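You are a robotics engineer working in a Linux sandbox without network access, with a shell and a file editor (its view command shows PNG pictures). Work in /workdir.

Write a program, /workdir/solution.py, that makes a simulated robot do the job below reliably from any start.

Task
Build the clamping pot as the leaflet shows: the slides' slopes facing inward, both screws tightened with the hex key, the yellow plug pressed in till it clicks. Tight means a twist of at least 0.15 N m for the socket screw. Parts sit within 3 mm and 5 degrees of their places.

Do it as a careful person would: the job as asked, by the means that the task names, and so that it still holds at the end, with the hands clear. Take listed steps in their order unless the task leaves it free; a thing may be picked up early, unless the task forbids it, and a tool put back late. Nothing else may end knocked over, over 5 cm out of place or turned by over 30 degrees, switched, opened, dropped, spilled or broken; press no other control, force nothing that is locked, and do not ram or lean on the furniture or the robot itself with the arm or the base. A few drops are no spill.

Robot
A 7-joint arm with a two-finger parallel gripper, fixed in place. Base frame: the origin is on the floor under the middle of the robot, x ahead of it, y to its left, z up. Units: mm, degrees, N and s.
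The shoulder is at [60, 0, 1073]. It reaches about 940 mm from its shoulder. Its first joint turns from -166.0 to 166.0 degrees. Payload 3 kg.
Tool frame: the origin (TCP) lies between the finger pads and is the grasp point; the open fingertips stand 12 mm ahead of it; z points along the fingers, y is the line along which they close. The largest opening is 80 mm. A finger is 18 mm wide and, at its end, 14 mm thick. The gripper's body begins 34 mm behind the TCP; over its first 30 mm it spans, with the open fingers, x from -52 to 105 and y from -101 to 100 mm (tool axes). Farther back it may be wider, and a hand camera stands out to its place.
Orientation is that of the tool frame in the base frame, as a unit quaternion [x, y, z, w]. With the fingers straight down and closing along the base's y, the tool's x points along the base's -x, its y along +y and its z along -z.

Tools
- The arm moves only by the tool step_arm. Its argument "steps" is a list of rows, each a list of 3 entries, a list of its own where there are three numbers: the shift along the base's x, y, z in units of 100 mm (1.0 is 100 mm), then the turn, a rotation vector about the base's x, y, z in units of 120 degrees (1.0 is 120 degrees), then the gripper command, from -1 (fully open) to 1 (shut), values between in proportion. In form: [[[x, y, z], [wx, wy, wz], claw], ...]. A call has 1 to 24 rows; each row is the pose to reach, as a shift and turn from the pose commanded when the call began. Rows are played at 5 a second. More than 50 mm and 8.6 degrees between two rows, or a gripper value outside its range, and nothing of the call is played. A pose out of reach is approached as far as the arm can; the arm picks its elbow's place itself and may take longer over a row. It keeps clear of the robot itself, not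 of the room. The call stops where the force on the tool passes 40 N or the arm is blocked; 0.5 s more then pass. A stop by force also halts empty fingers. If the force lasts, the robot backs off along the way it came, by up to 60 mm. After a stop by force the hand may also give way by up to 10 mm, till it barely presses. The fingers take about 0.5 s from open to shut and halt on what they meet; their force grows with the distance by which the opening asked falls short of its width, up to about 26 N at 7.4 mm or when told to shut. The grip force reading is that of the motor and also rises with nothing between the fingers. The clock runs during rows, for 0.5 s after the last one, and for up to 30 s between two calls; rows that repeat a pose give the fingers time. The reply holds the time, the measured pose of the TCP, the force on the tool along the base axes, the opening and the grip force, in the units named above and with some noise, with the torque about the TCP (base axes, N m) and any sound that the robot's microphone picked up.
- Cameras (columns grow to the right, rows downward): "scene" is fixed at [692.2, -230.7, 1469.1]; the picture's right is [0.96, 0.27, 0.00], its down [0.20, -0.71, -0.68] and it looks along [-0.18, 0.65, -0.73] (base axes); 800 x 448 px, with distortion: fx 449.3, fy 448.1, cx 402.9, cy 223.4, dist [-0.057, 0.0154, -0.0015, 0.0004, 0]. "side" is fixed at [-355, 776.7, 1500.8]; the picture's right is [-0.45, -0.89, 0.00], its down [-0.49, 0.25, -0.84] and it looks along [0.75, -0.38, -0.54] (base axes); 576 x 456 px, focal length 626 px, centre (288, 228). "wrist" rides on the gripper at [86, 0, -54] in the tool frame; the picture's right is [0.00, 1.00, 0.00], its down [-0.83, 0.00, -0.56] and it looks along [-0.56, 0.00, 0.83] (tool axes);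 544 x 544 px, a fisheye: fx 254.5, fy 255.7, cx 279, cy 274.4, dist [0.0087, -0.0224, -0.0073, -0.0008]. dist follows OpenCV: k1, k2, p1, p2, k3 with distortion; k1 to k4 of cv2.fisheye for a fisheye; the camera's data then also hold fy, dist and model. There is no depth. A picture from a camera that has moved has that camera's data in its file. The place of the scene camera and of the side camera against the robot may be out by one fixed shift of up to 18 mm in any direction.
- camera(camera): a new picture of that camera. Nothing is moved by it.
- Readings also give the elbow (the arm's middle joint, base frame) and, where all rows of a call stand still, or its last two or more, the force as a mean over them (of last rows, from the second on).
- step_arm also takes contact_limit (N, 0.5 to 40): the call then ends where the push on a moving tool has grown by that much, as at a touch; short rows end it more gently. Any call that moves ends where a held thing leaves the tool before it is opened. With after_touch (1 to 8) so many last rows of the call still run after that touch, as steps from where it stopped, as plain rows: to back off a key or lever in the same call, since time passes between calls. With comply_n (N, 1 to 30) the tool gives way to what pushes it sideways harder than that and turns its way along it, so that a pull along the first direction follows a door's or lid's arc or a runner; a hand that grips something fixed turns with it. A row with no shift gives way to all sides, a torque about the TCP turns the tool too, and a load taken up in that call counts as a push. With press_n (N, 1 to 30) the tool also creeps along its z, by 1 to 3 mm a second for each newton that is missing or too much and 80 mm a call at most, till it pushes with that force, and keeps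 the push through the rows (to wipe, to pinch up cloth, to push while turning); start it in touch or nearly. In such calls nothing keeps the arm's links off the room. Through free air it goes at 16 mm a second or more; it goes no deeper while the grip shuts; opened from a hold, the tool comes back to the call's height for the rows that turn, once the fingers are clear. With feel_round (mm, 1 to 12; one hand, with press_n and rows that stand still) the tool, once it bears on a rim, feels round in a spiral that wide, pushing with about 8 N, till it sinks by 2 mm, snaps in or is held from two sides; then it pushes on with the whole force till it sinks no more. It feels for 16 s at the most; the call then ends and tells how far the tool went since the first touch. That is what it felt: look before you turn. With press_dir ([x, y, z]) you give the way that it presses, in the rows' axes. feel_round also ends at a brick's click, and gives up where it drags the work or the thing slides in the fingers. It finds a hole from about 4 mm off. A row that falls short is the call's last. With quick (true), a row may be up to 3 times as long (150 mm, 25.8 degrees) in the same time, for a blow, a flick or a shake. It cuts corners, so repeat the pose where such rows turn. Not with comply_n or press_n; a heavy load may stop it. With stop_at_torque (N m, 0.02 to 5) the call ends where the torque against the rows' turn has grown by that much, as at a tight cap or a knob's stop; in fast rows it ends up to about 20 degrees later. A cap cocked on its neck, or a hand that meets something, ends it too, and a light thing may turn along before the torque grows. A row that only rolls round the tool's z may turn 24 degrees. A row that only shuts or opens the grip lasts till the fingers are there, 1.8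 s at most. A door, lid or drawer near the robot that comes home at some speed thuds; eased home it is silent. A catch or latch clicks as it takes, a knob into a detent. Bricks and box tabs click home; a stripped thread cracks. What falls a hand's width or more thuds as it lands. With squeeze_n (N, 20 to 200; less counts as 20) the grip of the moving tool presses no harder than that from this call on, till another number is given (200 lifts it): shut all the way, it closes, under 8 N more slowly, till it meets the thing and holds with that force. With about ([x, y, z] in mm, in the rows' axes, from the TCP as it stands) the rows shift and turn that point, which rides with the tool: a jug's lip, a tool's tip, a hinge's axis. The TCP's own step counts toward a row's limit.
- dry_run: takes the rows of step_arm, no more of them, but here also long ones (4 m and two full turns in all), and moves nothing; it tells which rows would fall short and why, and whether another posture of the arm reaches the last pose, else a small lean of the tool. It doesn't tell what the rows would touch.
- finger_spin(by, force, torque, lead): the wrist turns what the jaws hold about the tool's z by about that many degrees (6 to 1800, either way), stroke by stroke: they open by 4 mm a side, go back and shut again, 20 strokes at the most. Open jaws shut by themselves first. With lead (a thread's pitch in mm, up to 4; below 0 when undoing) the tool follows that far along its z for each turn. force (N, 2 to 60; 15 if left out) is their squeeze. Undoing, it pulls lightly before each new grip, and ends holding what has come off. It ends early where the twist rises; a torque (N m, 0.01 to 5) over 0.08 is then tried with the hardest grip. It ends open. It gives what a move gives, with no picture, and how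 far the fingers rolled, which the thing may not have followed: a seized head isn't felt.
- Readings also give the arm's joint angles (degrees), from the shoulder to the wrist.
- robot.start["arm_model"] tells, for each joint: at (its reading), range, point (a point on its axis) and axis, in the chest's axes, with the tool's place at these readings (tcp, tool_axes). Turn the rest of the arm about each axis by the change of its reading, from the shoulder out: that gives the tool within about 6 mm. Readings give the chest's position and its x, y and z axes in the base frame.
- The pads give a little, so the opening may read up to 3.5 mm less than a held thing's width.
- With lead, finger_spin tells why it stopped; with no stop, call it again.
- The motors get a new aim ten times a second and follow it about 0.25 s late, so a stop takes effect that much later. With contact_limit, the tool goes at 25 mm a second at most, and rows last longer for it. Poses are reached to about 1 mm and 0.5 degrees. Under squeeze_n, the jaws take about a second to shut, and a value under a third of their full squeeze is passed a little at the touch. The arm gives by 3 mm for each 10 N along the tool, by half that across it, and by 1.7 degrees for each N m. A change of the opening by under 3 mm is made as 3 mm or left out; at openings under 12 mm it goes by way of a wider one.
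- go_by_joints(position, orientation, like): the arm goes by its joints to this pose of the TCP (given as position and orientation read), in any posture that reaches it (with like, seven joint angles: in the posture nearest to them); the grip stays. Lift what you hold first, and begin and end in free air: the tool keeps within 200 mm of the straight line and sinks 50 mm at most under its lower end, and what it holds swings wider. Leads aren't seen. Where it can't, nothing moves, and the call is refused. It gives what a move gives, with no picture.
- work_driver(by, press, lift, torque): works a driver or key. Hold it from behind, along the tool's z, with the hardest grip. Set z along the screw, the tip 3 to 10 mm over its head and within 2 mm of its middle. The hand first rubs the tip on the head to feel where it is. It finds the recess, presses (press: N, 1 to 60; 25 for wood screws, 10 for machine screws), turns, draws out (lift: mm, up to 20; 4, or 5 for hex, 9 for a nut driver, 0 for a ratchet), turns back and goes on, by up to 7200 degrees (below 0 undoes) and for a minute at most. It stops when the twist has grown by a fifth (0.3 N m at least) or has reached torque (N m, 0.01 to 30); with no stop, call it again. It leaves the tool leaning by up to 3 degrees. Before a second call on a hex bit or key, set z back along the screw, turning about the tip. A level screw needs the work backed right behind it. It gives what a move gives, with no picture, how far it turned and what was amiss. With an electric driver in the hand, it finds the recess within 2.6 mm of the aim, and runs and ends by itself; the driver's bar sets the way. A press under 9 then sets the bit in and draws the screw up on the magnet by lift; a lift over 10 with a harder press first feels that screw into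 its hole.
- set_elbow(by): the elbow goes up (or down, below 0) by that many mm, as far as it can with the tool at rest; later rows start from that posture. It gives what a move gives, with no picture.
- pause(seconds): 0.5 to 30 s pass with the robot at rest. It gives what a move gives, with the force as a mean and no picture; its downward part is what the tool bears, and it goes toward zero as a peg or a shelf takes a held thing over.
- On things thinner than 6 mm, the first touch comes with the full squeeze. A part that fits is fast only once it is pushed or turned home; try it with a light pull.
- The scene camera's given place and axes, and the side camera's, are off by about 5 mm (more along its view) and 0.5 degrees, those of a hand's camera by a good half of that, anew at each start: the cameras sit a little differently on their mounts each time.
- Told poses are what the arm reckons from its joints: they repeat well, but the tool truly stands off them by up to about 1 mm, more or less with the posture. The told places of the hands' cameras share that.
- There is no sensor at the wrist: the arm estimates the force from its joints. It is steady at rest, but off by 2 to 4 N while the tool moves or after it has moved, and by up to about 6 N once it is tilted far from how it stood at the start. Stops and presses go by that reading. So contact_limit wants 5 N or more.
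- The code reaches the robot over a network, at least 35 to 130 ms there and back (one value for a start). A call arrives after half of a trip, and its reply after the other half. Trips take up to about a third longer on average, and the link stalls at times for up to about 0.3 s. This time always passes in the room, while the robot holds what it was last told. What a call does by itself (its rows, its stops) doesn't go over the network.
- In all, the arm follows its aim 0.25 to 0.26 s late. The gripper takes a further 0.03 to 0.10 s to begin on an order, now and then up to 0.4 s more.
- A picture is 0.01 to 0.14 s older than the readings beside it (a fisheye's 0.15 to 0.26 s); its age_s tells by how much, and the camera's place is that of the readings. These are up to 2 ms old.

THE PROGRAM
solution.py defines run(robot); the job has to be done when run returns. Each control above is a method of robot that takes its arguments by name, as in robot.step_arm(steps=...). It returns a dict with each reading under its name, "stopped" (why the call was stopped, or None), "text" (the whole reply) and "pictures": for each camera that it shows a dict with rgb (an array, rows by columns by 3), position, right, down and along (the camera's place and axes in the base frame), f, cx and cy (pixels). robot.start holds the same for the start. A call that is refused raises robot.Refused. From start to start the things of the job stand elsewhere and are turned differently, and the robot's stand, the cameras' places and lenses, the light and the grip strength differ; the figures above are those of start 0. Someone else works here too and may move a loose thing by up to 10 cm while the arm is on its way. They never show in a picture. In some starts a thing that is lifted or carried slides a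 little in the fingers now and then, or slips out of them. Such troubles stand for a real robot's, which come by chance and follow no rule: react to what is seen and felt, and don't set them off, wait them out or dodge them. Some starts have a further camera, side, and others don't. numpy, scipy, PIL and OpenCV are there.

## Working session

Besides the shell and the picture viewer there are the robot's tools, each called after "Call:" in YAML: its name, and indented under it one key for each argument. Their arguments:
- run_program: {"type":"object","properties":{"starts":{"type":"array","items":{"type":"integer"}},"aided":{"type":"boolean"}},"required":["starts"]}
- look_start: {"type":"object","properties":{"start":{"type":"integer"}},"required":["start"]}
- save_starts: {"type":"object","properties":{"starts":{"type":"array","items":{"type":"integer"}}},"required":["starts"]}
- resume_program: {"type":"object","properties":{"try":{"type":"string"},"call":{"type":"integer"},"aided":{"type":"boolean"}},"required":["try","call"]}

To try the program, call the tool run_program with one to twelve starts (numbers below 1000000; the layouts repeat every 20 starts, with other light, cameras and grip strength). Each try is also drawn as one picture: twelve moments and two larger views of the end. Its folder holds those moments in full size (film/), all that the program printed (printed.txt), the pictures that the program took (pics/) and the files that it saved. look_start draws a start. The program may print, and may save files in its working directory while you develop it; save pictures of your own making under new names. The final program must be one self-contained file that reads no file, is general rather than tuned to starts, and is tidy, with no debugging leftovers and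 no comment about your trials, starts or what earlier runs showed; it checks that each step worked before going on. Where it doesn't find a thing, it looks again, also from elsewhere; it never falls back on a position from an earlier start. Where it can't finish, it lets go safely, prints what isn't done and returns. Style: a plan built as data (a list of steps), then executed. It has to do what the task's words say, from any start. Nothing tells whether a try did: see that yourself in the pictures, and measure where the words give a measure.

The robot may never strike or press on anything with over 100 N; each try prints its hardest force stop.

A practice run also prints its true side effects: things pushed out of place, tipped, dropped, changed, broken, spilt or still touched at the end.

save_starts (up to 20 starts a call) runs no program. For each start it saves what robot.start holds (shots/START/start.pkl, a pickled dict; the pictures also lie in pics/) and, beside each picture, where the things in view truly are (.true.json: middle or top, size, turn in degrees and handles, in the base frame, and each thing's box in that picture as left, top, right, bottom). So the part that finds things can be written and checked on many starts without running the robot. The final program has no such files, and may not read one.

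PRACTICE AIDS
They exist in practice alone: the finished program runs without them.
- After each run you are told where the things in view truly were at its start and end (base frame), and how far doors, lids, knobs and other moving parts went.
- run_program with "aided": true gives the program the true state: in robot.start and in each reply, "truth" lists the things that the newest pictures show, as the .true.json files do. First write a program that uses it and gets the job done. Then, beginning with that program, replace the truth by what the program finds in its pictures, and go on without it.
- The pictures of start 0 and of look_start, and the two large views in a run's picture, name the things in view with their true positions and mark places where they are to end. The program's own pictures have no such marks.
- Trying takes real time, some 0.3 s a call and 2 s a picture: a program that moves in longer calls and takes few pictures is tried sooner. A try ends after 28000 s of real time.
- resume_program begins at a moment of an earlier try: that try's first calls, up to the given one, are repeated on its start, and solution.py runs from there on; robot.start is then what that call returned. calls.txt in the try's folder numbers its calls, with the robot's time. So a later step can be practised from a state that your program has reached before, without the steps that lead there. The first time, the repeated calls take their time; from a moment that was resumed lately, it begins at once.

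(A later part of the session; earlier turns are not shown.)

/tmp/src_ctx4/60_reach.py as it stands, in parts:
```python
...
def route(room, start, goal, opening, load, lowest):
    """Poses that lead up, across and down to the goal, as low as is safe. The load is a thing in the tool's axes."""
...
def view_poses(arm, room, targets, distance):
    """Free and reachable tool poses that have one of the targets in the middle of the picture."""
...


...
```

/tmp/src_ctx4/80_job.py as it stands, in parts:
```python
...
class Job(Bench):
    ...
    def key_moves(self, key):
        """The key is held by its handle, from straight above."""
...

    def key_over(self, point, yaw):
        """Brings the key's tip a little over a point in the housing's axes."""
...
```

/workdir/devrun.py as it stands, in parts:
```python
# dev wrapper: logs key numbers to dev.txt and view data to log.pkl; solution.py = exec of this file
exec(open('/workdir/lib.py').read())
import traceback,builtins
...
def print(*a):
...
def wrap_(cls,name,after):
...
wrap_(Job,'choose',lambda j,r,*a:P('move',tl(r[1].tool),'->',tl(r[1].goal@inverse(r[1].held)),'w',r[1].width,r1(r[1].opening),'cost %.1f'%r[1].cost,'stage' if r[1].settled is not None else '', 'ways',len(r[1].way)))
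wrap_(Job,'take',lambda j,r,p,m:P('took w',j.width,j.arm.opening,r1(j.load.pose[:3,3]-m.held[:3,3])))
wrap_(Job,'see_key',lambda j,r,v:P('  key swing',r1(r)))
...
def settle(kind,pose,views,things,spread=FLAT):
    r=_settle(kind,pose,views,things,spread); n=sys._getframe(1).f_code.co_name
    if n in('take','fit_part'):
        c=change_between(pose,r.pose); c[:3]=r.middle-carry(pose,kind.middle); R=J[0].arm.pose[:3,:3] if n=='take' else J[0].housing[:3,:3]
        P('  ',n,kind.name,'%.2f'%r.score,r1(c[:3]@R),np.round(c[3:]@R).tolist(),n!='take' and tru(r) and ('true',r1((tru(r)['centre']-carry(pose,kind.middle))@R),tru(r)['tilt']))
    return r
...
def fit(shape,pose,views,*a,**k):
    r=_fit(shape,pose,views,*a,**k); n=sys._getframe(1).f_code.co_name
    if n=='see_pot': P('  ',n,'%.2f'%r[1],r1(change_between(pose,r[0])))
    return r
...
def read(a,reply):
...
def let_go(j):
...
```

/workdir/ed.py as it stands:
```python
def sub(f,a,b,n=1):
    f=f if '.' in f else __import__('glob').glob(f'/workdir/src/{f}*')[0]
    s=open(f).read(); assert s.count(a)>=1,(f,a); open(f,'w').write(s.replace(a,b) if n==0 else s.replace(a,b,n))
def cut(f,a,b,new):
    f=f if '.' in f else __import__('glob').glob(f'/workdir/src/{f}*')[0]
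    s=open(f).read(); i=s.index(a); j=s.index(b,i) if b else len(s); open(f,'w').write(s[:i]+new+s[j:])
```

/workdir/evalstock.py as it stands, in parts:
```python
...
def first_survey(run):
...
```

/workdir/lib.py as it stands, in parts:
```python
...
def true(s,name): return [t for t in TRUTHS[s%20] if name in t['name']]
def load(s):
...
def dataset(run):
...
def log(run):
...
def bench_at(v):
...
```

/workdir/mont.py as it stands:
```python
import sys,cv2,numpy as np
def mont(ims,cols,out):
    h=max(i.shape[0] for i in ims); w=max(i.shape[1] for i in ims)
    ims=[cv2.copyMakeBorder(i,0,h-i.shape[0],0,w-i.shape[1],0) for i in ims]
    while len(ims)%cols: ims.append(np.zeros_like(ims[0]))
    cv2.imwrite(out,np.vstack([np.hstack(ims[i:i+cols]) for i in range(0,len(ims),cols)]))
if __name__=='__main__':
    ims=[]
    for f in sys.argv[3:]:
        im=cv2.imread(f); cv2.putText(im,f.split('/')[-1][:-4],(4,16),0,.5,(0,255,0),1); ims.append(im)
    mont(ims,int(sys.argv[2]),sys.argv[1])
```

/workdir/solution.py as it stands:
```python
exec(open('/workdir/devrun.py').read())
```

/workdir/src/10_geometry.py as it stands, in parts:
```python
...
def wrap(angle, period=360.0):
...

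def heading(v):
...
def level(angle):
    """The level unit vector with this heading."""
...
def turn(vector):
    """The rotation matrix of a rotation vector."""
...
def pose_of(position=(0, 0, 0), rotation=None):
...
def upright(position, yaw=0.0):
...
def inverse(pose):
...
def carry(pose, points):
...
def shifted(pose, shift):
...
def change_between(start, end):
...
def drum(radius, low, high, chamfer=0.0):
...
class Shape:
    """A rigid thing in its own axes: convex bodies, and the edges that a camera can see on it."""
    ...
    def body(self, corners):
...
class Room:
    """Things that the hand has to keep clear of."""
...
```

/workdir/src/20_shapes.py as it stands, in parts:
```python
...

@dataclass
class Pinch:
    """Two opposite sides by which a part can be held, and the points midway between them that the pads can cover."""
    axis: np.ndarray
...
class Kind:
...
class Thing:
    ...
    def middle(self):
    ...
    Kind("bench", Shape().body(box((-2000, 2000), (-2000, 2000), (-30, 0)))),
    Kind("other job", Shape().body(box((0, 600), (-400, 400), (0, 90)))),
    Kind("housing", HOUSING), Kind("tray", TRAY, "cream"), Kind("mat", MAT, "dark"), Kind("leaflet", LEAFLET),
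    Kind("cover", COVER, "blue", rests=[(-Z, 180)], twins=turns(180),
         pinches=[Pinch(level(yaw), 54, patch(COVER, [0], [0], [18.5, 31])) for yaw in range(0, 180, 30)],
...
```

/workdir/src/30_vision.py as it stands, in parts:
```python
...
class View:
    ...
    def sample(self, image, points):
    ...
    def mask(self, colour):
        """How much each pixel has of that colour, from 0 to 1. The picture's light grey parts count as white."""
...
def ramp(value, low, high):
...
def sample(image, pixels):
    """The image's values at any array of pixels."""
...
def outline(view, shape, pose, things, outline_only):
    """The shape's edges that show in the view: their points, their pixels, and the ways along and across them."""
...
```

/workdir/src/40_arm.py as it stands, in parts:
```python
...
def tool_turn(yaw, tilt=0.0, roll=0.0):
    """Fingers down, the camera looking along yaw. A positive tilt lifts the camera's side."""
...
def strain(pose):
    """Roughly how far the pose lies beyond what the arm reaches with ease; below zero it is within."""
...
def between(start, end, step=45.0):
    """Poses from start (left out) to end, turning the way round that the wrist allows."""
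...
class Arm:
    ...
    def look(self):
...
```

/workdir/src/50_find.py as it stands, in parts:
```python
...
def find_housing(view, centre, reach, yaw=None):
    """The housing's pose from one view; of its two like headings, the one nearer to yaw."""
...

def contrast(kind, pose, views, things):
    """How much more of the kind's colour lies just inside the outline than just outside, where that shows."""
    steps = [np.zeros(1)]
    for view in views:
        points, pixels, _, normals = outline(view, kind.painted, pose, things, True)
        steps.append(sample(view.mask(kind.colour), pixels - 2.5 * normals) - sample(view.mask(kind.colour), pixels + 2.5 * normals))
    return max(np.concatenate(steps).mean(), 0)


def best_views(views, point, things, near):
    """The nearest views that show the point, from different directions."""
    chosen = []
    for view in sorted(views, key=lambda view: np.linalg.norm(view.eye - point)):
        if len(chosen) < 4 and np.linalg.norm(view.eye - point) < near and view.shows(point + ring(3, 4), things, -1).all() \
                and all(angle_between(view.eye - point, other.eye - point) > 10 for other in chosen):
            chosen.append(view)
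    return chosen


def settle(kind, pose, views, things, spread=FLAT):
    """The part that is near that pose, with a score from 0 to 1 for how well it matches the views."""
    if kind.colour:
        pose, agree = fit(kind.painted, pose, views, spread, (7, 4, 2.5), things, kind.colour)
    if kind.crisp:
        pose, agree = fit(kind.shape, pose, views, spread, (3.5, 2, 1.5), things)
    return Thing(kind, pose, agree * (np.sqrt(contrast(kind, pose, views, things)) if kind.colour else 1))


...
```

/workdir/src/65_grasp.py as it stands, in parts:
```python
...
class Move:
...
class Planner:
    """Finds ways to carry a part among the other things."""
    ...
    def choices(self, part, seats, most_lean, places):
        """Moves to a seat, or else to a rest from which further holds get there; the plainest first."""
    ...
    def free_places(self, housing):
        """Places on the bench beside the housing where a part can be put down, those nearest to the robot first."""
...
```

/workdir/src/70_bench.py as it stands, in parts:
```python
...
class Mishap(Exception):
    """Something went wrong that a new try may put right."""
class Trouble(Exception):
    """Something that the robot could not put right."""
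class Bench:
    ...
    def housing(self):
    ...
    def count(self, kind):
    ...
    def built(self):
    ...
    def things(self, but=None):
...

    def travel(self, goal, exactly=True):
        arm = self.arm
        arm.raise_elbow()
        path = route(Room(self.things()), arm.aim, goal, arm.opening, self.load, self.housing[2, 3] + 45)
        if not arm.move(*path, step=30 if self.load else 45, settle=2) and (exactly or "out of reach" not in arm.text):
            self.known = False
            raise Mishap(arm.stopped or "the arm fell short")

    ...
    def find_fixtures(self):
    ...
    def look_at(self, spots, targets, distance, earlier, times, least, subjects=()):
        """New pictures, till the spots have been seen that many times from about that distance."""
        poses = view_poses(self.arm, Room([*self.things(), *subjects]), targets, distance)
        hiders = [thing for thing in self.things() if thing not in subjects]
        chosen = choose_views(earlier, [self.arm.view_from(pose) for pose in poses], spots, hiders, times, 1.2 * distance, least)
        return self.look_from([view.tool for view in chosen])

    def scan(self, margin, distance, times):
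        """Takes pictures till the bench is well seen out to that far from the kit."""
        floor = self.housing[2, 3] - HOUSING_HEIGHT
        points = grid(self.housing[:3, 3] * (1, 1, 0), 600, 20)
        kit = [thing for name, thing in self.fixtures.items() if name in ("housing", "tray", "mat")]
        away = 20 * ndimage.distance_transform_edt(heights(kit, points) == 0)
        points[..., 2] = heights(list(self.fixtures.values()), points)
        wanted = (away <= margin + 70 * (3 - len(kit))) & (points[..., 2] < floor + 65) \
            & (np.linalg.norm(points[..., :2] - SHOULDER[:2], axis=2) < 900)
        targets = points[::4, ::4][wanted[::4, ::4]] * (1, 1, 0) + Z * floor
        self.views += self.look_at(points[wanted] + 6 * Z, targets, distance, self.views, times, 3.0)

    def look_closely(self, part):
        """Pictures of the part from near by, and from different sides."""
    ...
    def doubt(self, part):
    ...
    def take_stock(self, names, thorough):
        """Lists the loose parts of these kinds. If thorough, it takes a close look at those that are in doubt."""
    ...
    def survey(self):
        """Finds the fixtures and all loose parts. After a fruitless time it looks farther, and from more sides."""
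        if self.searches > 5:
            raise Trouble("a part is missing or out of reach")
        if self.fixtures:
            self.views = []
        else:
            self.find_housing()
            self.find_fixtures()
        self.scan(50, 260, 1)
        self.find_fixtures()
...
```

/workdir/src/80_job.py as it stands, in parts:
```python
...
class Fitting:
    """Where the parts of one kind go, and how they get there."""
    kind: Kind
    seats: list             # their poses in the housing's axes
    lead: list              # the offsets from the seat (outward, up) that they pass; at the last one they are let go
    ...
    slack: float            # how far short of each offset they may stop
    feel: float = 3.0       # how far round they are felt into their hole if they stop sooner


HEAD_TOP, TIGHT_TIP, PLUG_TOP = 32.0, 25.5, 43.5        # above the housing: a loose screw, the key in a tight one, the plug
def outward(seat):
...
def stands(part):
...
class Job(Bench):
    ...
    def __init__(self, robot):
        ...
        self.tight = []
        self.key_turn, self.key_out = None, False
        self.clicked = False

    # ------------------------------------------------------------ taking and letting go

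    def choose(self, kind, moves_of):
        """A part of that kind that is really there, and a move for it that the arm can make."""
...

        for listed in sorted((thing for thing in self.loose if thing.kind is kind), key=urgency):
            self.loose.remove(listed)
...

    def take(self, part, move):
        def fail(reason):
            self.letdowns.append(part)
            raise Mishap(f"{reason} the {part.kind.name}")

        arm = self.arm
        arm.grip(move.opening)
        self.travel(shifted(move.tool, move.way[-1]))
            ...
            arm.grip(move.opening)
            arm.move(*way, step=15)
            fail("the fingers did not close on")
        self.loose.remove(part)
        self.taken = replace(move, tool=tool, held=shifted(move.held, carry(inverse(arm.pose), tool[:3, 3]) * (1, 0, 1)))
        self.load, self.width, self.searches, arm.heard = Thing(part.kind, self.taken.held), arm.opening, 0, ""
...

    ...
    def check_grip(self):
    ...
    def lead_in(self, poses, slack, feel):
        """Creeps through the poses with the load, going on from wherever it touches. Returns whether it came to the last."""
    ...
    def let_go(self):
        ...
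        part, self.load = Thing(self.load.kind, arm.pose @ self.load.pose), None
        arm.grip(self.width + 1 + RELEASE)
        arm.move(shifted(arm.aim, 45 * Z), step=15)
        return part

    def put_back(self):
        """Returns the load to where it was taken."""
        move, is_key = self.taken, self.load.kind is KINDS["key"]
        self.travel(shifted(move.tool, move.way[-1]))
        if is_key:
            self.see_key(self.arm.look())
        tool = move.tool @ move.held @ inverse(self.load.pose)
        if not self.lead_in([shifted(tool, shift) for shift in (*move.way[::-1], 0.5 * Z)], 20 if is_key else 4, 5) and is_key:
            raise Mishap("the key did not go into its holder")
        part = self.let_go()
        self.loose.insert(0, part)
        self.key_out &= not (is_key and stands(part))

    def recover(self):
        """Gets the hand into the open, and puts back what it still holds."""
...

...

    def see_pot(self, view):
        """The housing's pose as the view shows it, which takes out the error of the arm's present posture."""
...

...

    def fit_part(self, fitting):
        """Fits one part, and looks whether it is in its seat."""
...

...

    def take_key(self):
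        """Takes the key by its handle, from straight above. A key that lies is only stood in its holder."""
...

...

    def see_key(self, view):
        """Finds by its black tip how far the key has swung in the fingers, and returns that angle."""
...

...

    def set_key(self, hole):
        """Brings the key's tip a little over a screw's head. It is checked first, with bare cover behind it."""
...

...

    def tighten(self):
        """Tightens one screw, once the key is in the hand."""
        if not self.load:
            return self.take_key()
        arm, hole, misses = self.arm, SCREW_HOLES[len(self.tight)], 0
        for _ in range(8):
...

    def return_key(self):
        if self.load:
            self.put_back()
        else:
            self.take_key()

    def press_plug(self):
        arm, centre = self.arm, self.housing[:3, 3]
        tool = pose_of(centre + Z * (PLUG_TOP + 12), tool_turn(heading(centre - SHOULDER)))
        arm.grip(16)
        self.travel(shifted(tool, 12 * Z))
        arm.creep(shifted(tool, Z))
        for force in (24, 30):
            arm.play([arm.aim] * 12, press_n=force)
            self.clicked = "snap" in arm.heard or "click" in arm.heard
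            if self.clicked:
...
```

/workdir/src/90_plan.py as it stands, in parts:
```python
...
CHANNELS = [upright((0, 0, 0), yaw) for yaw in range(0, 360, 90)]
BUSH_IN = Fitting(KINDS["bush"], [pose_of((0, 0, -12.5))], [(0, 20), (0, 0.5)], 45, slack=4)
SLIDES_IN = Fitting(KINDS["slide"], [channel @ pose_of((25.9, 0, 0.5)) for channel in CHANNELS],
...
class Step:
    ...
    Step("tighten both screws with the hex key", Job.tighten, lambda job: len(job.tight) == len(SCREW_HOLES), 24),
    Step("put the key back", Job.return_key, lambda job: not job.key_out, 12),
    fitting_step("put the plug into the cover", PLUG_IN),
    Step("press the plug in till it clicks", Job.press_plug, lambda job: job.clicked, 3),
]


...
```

View /tmp/a.png

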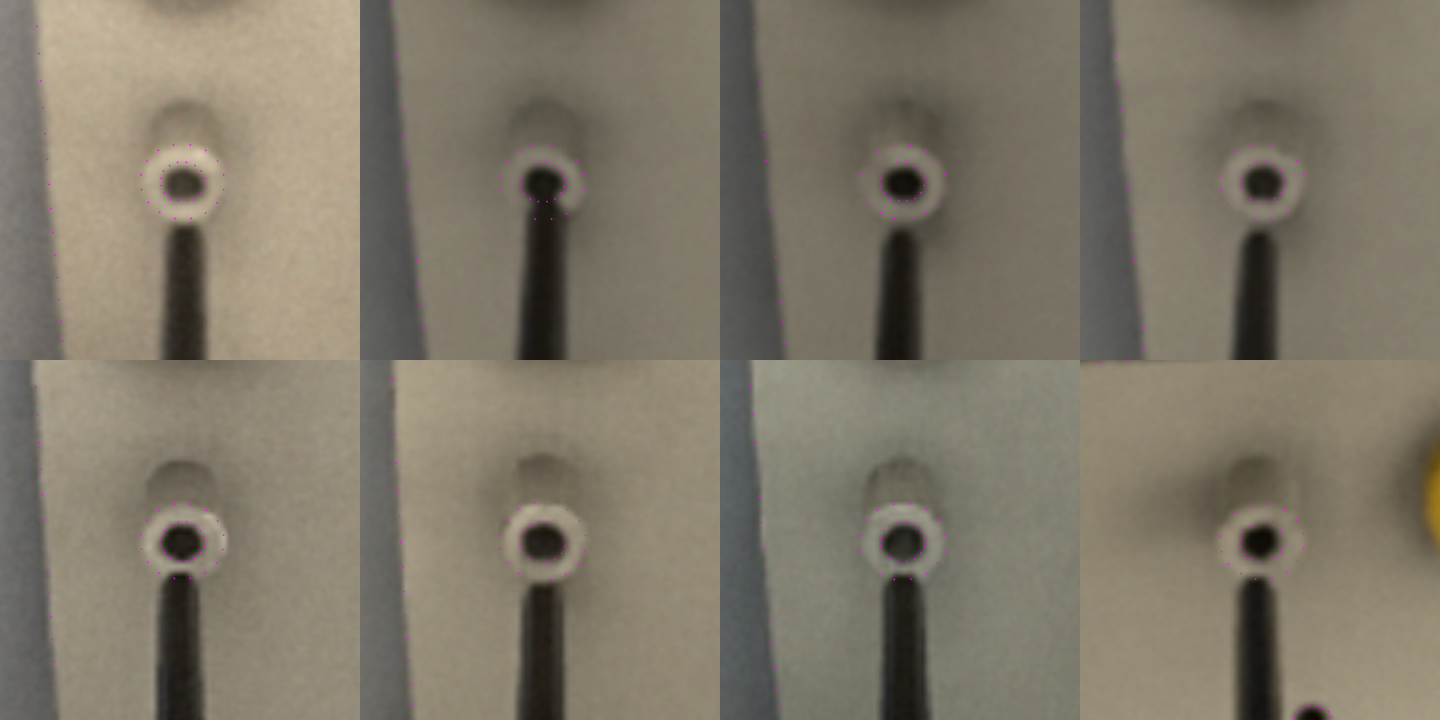

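```bash
cd /workdir && cp -r src /tmp/src_021 && cat > /tmp/e1.py <<'EOF'
import sys; sys.path.insert(0,'/workdir')
from ed import *
# key guard
sub('20','''    Kind("other job", Shape().body(box((0, 600), (-400, 400), (0, 90)))),
''','''    Kind("other job", Shape().body(box((0, 600), (-400, 400), (0, 90)))),
    Kind("key's room", Shape().body(drum(40, 60, 88) + (*KEY_HOLDER, 0))),
''')
sub('70','''    def travel(self, goal, exactly=True):''','''    def listed(self, kind):
        return [thing for thing in self.loose if thing.kind is kind]

    def room(self, *others):
        """What the hand has to keep clear of on its way. The key is allowed for even when it has not been seen."""
        guard = [Thing(KINDS["key's room"], self.fixtures["tray"].pose)] if "tray" in self.fixtures else []
        return Room([*self.things(), *guard, *others])

    def travel(self, goal, exactly=True):''')
sub('70','route(Room(self.things()), arm.aim','route(self.room(), arm.aim')
sub('70','view_poses(self.arm, Room([*self.things(), *subjects]), targets','view_poses(self.arm, self.room(*subjects), targets')
cut('70','        if self.searches > 5:',None,'''        again, self.searches = self.searches, self.searches + 1
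        if again > 5:
            raise Trouble("something is missing or out of reach")
        if self.fixtures:
            self.views = []
        else:
            self.find_housing()
            self.find_fixtures()
        self.scan(50, 260, 1)
        if not all(name in self.fixtures for name in ("tray", "mat", "leaflet")):
            self.scan(120 + 40 * again, 260, 2)
        if "tray" not in self.fixtures:
            raise Mishap("the tray was not found")
        self.take_stock(TALL_PARTS, False)
        self.scan(90 + 40 * again, 190, 2.5 + 0.5 * min(again, 2))
        self.take_stock(TALL_PARTS + SMALL_PARTS, False)
        for name in TALL_PARTS + SMALL_PARTS:
            parts = [part for part in self.listed(KINDS[name]) if part.score > LIKELY and not self.doubt(part)]
            if len(parts) + self.count(KINDS[name]) < KINDS[name].count:
                self.take_stock([name], True)
        self.known = True
''')
sub('70','''targets, distance, self.views, times, 3.0)
''','''targets, distance, self.views, times, 3.0)
        self.find_fixtures()
''')
sub('70','''"""Takes pictures till the bench is well seen out to that far from the kit."""''','''"""Takes pictures till the bench is well seen out to that far from the kit, and finds the fixtures in them."""''')
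# scoring
cut('50','def contrast(','def best_views','''def contrast(kind, pose, views, things):
    """The share of the outline, where it shows, that has more of the kind's colour just inside than just outside."""
    steps = [np.zeros(1)]
    for view in views:
        points, pixels, _, normals = outline(view, kind.painted, pose, things, True)
        steps.append(sample(view.mask(kind.colour), pixels - 2.5 * normals) - sample(view.mask(kind.colour), pixels + 2.5 * normals))
    return ramp(np.concatenate(steps), 0.03, 0.3).mean()


''')
sub('50','agree * (np.sqrt(contrast(kind, pose, views, things)) if kind.colour else 1)','agree * (contrast(kind, pose, views, things) if kind.colour else 1)')
# job
sub('80','''    seats: list             # their poses in the housing's axes''','''    seats: list             # their poses in the axes of the base''')
sub('80','''if they stop sooner
''','''if they stop sooner
    base: str = "housing"
''')
sub('80','''        self.key_turn, self.key_out = None, False
        self.clicked = False
''','''        self.clicked = False
        self.key_yaw, self.key_as_found = None, False
''')
sub('80','sorted((thing for thing in self.loose if thing.kind is kind), key=urgency)','sorted(self.listed(kind), key=urgency)')
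sub('80','    def take(self, part, move):','    def close_on(self, part, move):')
sub('80','''        arm.move(*way, step=15)
        self.check_grip()

    def holding''','''
    def take(self, part, move):
        self.close_on(part, move)
        self.arm.move(*(shifted(self.taken.tool, shift) for shift in move.way), step=15)
        self.check_grip()

    def holding''')
sub('80','''        arm.grip(self.width + 1 + RELEASE)
''','''        if arm.force[2] > 6:
            arm.move(arm.pose)
        arm.grip(self.width + 1 + RELEASE)
''')
cut('80','    def put_back(self):','    def recover','''    def put_back(self):
        """Returns the load to where it was taken. The key is turned across, so that it leaves the plug free."""
        move, kind = self.taken, self.load.kind
        if kind is KINDS["key"] and stands(Thing(kind, move.tool @ move.held)):
            self.check_key()
            tray, grip = self.fixtures["tray"].pose, inverse(self.load.pose)
            self.insert(KEY_BACK, min(KEY_BACK.seats, key=lambda seat: strain(tray @ seat @ grip)))
        else:
            self.travel(shifted(move.tool, move.way[-1]))
            self.lead_in([shifted(move.tool, shift) for shift in (*move.way[::-1], 0.5 * Z)], 9, 4 * bool(kind.nests))
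        self.loose.insert(0, self.let_go())

''')
cut('80','    def see_pot(self, view):','    def fit_part','''    def see(self, name, view):
        """The housing's or the tray's pose as the view shows it, which takes out the error of the arm's present posture."""
        fixture = self.fixtures[name]
        shape = COVER if name == "housing" and self.count(KINDS["cover"]) else fixture.shape
        hiders = [thing for thing in (*self.built(), *self.loose) if thing.shape is not shape]
        hiders.append(Thing(self.load.kind, view.tool @ self.load.pose))
        for spread, windows in (((1, 1, 0.5, 0.1, 0.1, 0.4), (3, 2, 1.5)), ((5, 5, 0.5, 0.1, 0.1, 3), (12, 8, 5, 3, 2, 1.5))):
            pose, agree = fit(shape, fixture.pose, [view], spread, windows, hiders)
            if agree > 0.35:
                if np.linalg.norm(change_between(fixture.pose, pose)) > 2:
                    fixture.pose = pose
                return pose
        self.known = False
        raise Mishap(f"the {name} is not where it stood")

    def insert(self, fitting, seat):
        """Carries the load to a seat and leads it in."""
        def path(base):
            return [base @ shifted(seat, away * outward(seat) + up * Z) @ inverse(self.load.pose) for away, up in fitting.lead]

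        self.travel(shifted(path(self.fixtures[fitting.base].pose)[0], 8 * Z))
        self.check_grip()
        if not self.lead_in(path(self.see(fitting.base, self.arm.look())), fitting.slack, fitting.feel):
            raise Mishap(f"the {fitting.kind.name} did not go in")

    def bring(self, fitting, seats):
        """Brings a part into one of the seats and returns that seat, or puts it down where it can be held better."""
        kind, drop, base = fitting.kind, fitting.lead[-1][1] * Z, self.fixtures[fitting.base].pose

        def moves_of(part):
            planner = Planner(self.things(part))
            goals = [shifted(base @ seat, drop) for seat in seats]
            return planner.choices(part, goals, fitting.most_lean, planner.free_places(self.housing))

        part, move = self.choose(kind, moves_of)
        self.take(part, move)
        if move.settled is not None:
            tool = move.goal @ inverse(self.load.pose)
            self.travel(shifted(tool, 25 * Z))
            self.lead_in([shifted(tool, 12 * Z), tool], np.inf, 0)
            self.let_go()
            self.loose.insert(0, Thing(kind, move.settled))
            return None
        seat = inverse(base) @ shifted(move.goal, -drop)
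        self.insert(fitting, seat)
        self.let_go()
        return seat

''')
cut('80','    def take_key(self):','    def see_key','''    def key_moves(self, key):
        """Moves that take a standing key by its handle, from straight above, and turn it to the way it first stood."""
        if not stands(key):
            return []
        handle, yaw, held = carry(key.pose, KEY_GRIP * Z), heading(key.pose[:, 0]), pose_of(KEY_GRIP * Z, DOWN)
        self.key_yaw = yaw if self.key_yaw is None else self.key_yaw
        pairs = [[pose_of(handle, tool_turn(yaw + flip + twist)) for twist in (0, wrap(self.key_yaw - yaw, 180))] for flip in (0, 180)]
        pairs.sort(key=lambda pair: (len(between(*pair)), max(map(strain, pair))))
        return [Move(start, [(KEY_DEPTH + 20) * Z], 40, 18.5, held, end @ held) for start, end in pairs]

    def fallen_keys(self):
        return [key for key in self.listed(KINDS["key"]) if not stands(key)]

    def key_is_out(self):
        """Whether the key is in the hand, or lies where it may yet be picked up."""
        return self.load is not None and self.load.kind is KINDS["key"] or any(self.doubt(key) < 3 for key in self.fallen_keys())

    def stand_key_up(self):
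        if (seat := self.bring(KEY_UP, KEY_UP.seats)) is not None:
            self.loose.append(Thing(KINDS["key"], self.fixtures["tray"].pose @ seat))

''')
cut('80','    def set_key(self, hole):','    def tighten','''    def key_over(self, tip, yaw):
        """The tool pose that has the key's tip at that point."""
        return pose_of(tip - tool_turn(yaw) @ self.load.pose[:3, 3], tool_turn(yaw))

    def check_key(self):
        """Looks at the key's tip with bare cover behind it. Returns the view, and how far the key has swung."""
        yaw = heading(self.housing[:3, 3] - SHOULDER) + 45
        yaw += wrap(heading(self.housing[:, 0]) - yaw, 90)
        self.travel(self.key_over(self.housing[:3, 3] + 26 * level(yaw) + (COVER_DISC + 35) * Z, yaw))
        self.check_grip()
        view = self.arm.look()
        return view, self.see_key(view)

    def set_key(self, hole):
        """Brings the key's tip a little over a screw's head."""
        view, swung = self.check_key()
        if abs(swung) > 1.8:
            raise Mishap("the key has swung in the fingers")
        tip = carry(self.see("housing", view), (*hole, HEAD_TOP + 6))
        above = self.key_over(tip, heading(self.housing[:3, 3] - SHOULDER) + 45)
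        self.arm.move(shifted(above, 10 * Z), above, step=6, settle=2)
        self.check_grip()

''')
sub('80','''        if not self.load:
            return self.take_key()
        arm, hole''','''        if self.fallen_keys():
            return self.stand_key_up()
        if not self.load:
            return self.take(*self.choose(KINDS["key"], self.key_moves))
        arm, hole''')
cut('80','    def return_key(self):','    def press_plug','''    def return_key(self):
        return self.put_back() if self.load else self.stand_key_up()

    def restore_key(self):
        """Twists the key in its holder till it is seen to stand as it did at first."""
        if self.fallen_keys():
            return self.stand_key_up()
        key, move = self.choose(KINDS["key"], self.key_moves)
        self.key_as_found = abs(wrap(heading(key.pose[:, 0]) - self.key_yaw, 180)) < 10
        if not self.key_as_found:
            self.close_on(key, move)
            self.arm.move(pose_of(self.arm.aim[:3, 3], (move.goal @ inverse(move.held))[:3, :3]), settle=2)
            self.loose.append(self.let_go())

''')
cut('90','BUSH_IN =','\n\n@dataclass','''BUSH_IN = Fitting(KINDS["bush"], [pose_of((0, 0, -12.5))], [(0, 20), (0, 0.5)], 45, slack=9)
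SLIDES_IN = Fitting(KINDS["slide"], [channel @ pose_of((25.9, 0, 0.5)) for channel in CHANNELS],
                    [(5, 14), (5, 2), (0, 2), (0, 0.7)], 15, slack=2.5)
SPRINGS_IN = Fitting(KINDS["spring"], [channel @ pose_of((47.9, 0, 0.5), turn(90 * Y)) for channel in CHANNELS],
                     [(6, 20), (6, 9), (-2, 9), (-2, 2.7)], 15, slack=2.5, feel=0)
PINS_IN = Fitting(KINDS["pin"], [pose_of((*hole, -11.5)) for hole in DOWEL_HOLES], [(0, 19), (0, 0.5)], 55, slack=8)
COVER_ON = Fitting(KINDS["cover"], [np.eye(4)], [(0, 26), (0, 0.3)], 25, slack=12)
SCREWS_IN = Fitting(KINDS["screw"], [pose_of((*hole, -1)) for hole in SCREW_HOLES], [(0, 26), (0, 4)], 55, slack=10)
PLUG_IN = Fitting(KINDS["plug"], [pose_of((0, 0, 25.8))], [(0, 14), (0, 1.5)], 45, slack=2.5)
KEY_BACK = Fitting(KINDS["key"], [upright((*KEY_HOLDER, -18), yaw) for yaw in (0, 180)],
                   [(0, KEY_DEPTH + 12), (0, 0.5)], 0, slack=14, feel=5, base="tray")
KEY_UP = Fitting(KINDS["key"], KINDS["key"].nests[::4], [(0, KEY_DEPTH + 10), (0, 18)], 55, slack=8, feel=5, base="tray")
''')
sub('90','''lambda job: not job.key_out, 12),''','''lambda job: not job.key_is_out(), 12),''')
sub('90','''lambda job: job.clicked, 3),
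''','''lambda job: job.clicked, 3),
    Step("leave the key as it stood", Job.restore_key, lambda job: job.key_as_found, 12),
''')
s=open('/workdir/devrun.py').read()
s=s.replace("if n in('take','fit_part'):","if n in('close_on','fit_part'):").replace("if n=='take' else","if n=='close_on' else").replace("n!='take' and","n!='close_on' and").replace("if n=='see_pot'","if n=='see'").replace("wrap_(Job,'take',","wrap_(Job,'close_on',")
open('/workdir/devrun.py','w').write(s)
EOF
python3 /tmp/e1.py && python3 -c "exec(open('lib.py').read())" && time python3 evalstock.py 021 
```

```text
66 21v 23s cov 80 | key 63X0 MISS | plu 89 | bus 67 | sli 75 70 66 64 | spr 73 71 70 68 | scr 78 68 | pin 70 54 28X0 28X0
67 20v 16s cov 77 | key 69 | plu 82 | bus 59 | sli 81 79 77 72 | spr 66 64 63 63 | scr 84 77 | pin 78 60 27X0 25X0
68 20v 20s cov 74 | key 76 | plu 94 | bus 61 | sli 84 74 69 67 | spr 68 68 64 60 | scr 78 49 | pin 61 56 30X0 26X1
69 19v 15s cov 74 | key 65 | plu 92 | bus 62 | sli 80 80 78 77 | spr 73 72 69 67 | scr 85 84 | pin 71 58 35X0 25X1
70 32v 21s cov 50X0 MISS | key 29 | plu 48X0 MISS | bus  MISS | sli 73 69 67 67 | spr 67 61 57 37X0 20 | scr 77 16X0 MISS | pin 57X0 53X0 32X0 30X0 MISS MISS
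71 21v 17s cov 75 | key 60 | plu 69 | bus 47 | sli 76 75 72 71 | spr 68 66 65 61 | scr 72 54 24X1 18X0 | pin 64 55 31X0 24X0
72 19v 21s cov 76 | key 68 | plu 86 | bus 60 | sli 75 73 72 64 | spr 70 66 64 63 | scr 81 76 | pin 70 63 47X0 39X0
73 23v 20s cov 64 | key 29 | plu  MISS | bus 30 | sli 58 57 56 55 12X1 | spr 59 57 52 47 | scr 62 22 | pin 50 37X0 25X1 24
74 24v 20s cov 30X0 18 | key 18 | plu 41X0 MISS | bus 14 | sli 88 76 75 70 | spr 78 76 74 72 | scr 44X2 38X2 17X2 16X0 MISS MISS | pin 50X0 41X0 24X0 20X1 MISS MISS
75 20v 18s cov 77 | key 65 | plu 75 | bus 58 | sli 75 72 68 67 | spr 68 63 63 57 | scr 72 65 | pin 54 54 27X1 26X0
real	1m38.645s
user	3m13.553s
sys	0m1.097s
```

```bash
cd /workdir && ls runs | tr '\n' ' ' | tail -c 900; cat > /tmp/t_g.py <<'EOF'
exec(open('/workdir/lib.py').read())
from multiprocessing import Pool
cv2.setNumThreads(1)
V0=log('021_start66')[30]
def one(run):
    b0,V=dataset(run); b=bench_at(V0); b.fixtures,b.loose,b.fitted=b0.fixtures,b0.loose,[]
    b.look_from=lambda poses:poses
    out=[]
    for p in list(b.loose):
        if p.kind.name in('key','plug','pin','screw','bush','cover'):
            b.loose.remove(p); v=b.look_closely(p); b.loose.append(p)
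            d=np.mean([np.linalg.norm((t@b.arm.mount)[:3,3]-p.middle) for t in v]) if v else 0
            out.append(f'{p.kind.name[:3]} {len(v)}@{d:.0f}')
    return run[-2:]+' '+' '.join(out)
runs=sorted(d.split('/')[-1] for d in glob.glob('/workdir/runs/017*') if glob.glob(d+'/*.pkl'))
with Pool(2) as p:
    for l in p.imap(one,runs): print(l,flush=True)
EOF
time python3 /tmp/t_g.py; time python3 evalstock.py 017,018,019 bush,screw,slide,spring,plug
```

```text
04_start6 005_start0 005_start1 005_start2 005_start3 005_start4 005_start5 005_start6 005_start7 005_start8 005_start9 006_start10 006_start11 006_start12 006_start13 006_start14 006_start15 006_start16 006_start17 006_start18 006_start19 007_start14 008_start14 009_start14 010_start14 011_start14 012_start14 013_start14 014_start14 015_start20 015_start21 015_start22 015_start23 015_start24 015_start25 015_start26 015_start27 015_start28 015_start29 016_start30 016_start31 016_start32 016_start33 016_start34 016_start35 016_start36 016_start37 016_start38 016_start39 017_start41 017_start43 017_start44 017_start45 017_start47 017_start52 017_start56 017_start57 017_start58 018_start54 019_start60 019_start61 019_start62 019_start63 019_start64 019_start65 020_start61 021_start66 021_start67 021_start68 021_start69 021_start70 021_start71 021_start72 021_start73 021_start74 021_start75 41 cov 3@177 key 3@150 plu 3@173 bus 3@130 scr 3@127 scr 3@162 pin 3@156 pin 2@156
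52 cov 3@177 key 3@150 plu 3@173 bus 3@130 scr 3@162 scr 2@127 pin 2@125 pin 3@125
57 cov 3@177 key 3@150 plu 3@173 bus 3@130 scr 3@215 scr 2@127 pin 3@125 pin 3@156
41 18v 14s bus 55 | scr 70 63 | sli 80 78 76 75 | spr 80 73 72 70 | plu 88
52 20v 12s bus 65 | scr 78 63 | sli 81 70 68 64 | spr 73 70 69 65 | plu 92
57 20v 10s bus 50 | scr 55 48 21X0 | sli 67 65 63 52 12X4 | spr 60 59 57 53 | plu 85
54 21v 15s bus 54 | scr 67 62 18X0 | sli 69 66 63 19X2 16X2 14 | spr 64 63 62 56 | plu  MISS
60 20v 9s bus 57 | scr 71 70 | sli 83 78 74 67 | spr 70 69 66 62 | plu 79
61 19v 17s bus 50 | scr 61 56 | sli 68 66 59 56 13X2 13X0 | spr 66 64 60 53 | plu 82
62 19v 9s bus 60 | scr 84 79 | sli 80 80 75 69 | spr 80 66 64 63 | plu 91
63 19v 10s bus 66 | scr 84 76 | sli 77 75 74 73 | spr 71 68 67 64 | plu 78
64 17v 15s bus 48 | scr 66 61 | sli 73 67 64 50 26X1 21X1 | spr 61 60 44 43 | plu 75
65 19v 12s bus 65 | scr 75 73 | sli 73 65 64 57 18X4 13X2 | spr 67 63 58 56 | plu 90
real	0m1.293s
user	0m1.593s
sys	0m0.221s

real	1m4.218s
user	2m3.667s
sys	0m1.057s
```

```bash
cd /workdir && cat > /tmp/t_g.py <<'EOF'
exec(open('/workdir/evalstock.py').read().split('def one')[0])
V0=log('021_start66')[30]
def one(run):
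    F,V,L=first_survey(run); b=bench_at(V0); b.fixtures,b.loose,b.fitted=F,L,[]
    b.look_from=lambda poses:poses
    out=[]
    for p in list(b.loose):
        if p.kind.name in('key','plug','pin','screw','bush','cover'):
            b.loose.remove(p); v=b.look_closely(p); b.loose.append(p)
            d=np.mean([np.linalg.norm((t@b.arm.mount)[:3,3]-p.middle) for t in v]) if v else 0
            out.append(f'{p.kind.name[:3]} {len(v)}@{d:.0f}')
    return run[-2:]+' '+' '.join(out)
for run in sorted(d.split('/')[-1] for p in ('018','019','021') for d in glob.glob(f'/workdir/runs/{p}*') if glob.glob(d+'/*.pkl')): print(one(run))
F,V,L=first_survey('018_start54'); print([(t.kind.name,t.middle.round(),round(t.score,2)) for t in L if t.kind.name in('plug','slide')], true(54,'plug'))
EOF
time python3 /tmp/t_g.py
```

```text
54 cov 3@177 key 3@150 plu 2@131 bus 3@130 scr 3@162 scr 2@127 pin 3@125 pin 2@125
60 cov 3@177 key 3@150 plu 3@131 bus 3@130 scr 3@162 scr 3@162 pin 3@125 pin 2@125
61 cov 3@177 key 3@150 plu 3@173 bus 3@130 scr 3@127 scr 3@162 pin 3@125 pin 3@156
62 cov 3@177 key 3@150 plu 3@173 bus 3@130 scr 2@127 scr 3@162 pin 3@125 pin 2@125
63 cov 3@177 key 3@150 plu 2@173 bus 3@130 scr 3@127 scr 2@162 pin 3@156 pin 3@125
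64 cov 3@177 key 3@150 plu 3@173 bus 3@130 scr 3@162 scr 3@162 pin 3@125 pin 3@156
65 cov 3@177 key 3@150 plu 3@173 bus 3@130 scr 2@127 scr 3@127 pin 3@125 pin 3@156
66 cov 3@177 key 3@150 plu 3@173 scr 3@127 scr 3@162 pin 2@125 pin 3@125
67 cov 3@177 key 3@150 plu 3@173 scr 3@127 scr 2@162 pin 3@125 pin 2@125
68 cov 3@177 key 3@150 plu 2@173 bus 3@130 pin 3@156 pin 3@125
69 cov 3@177 key 3@150 plu 2@173 scr 3@127 scr 2@162 pin 2@125 pin 3@156
70 cov 3@177 key 3@150 plu 3@173 bus 3@130 scr 2@127 scr 3@127 pin 3@125 pin 2@125
71 cov 3@177 key 3@150 plu 3@236 scr 3@162 scr 3@127 pin 3@125 pin 3@201
72 cov 3@177 key 3@150 plu 3@173 scr 2@127 scr 2@127 pin 3@125 pin 3@156
73 cov 3@177 scr 3@162 pin 3@125 pin 3@125
74 plu 3@173 scr 3@162 scr 3@127 pin 2@125 pin 3@125
75 cov 3@177 key 3@150 plu 3@173 scr 3@127 scr 3@162 pin 3@125 pin 3@125
[('plug', array([680.,  37., 767.]), np.float64(0.64)), ('slide', array([371., 460., 760.]), np.float64(0.68)), ('slide', array([374., 541., 747.]), np.float64(0.66)), ('slide', array([412., 564., 747.]), np.float64(0.61)), ('slide', array([698., 528., 803.]), np.float64(0.64))] [{'name': 'chip plug', 'centre': [680.0, 37.0, 766.0], 'size': [38.0, 38.0, 19.0], 'yaw': -39.0, 'tilt': 0, 'foot_top_z': [757.0, 776.0], 'box': [452, 157, 470, 172]}]
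real	0m7.896s
user	0m7.814s
sys	0m0.260s
```

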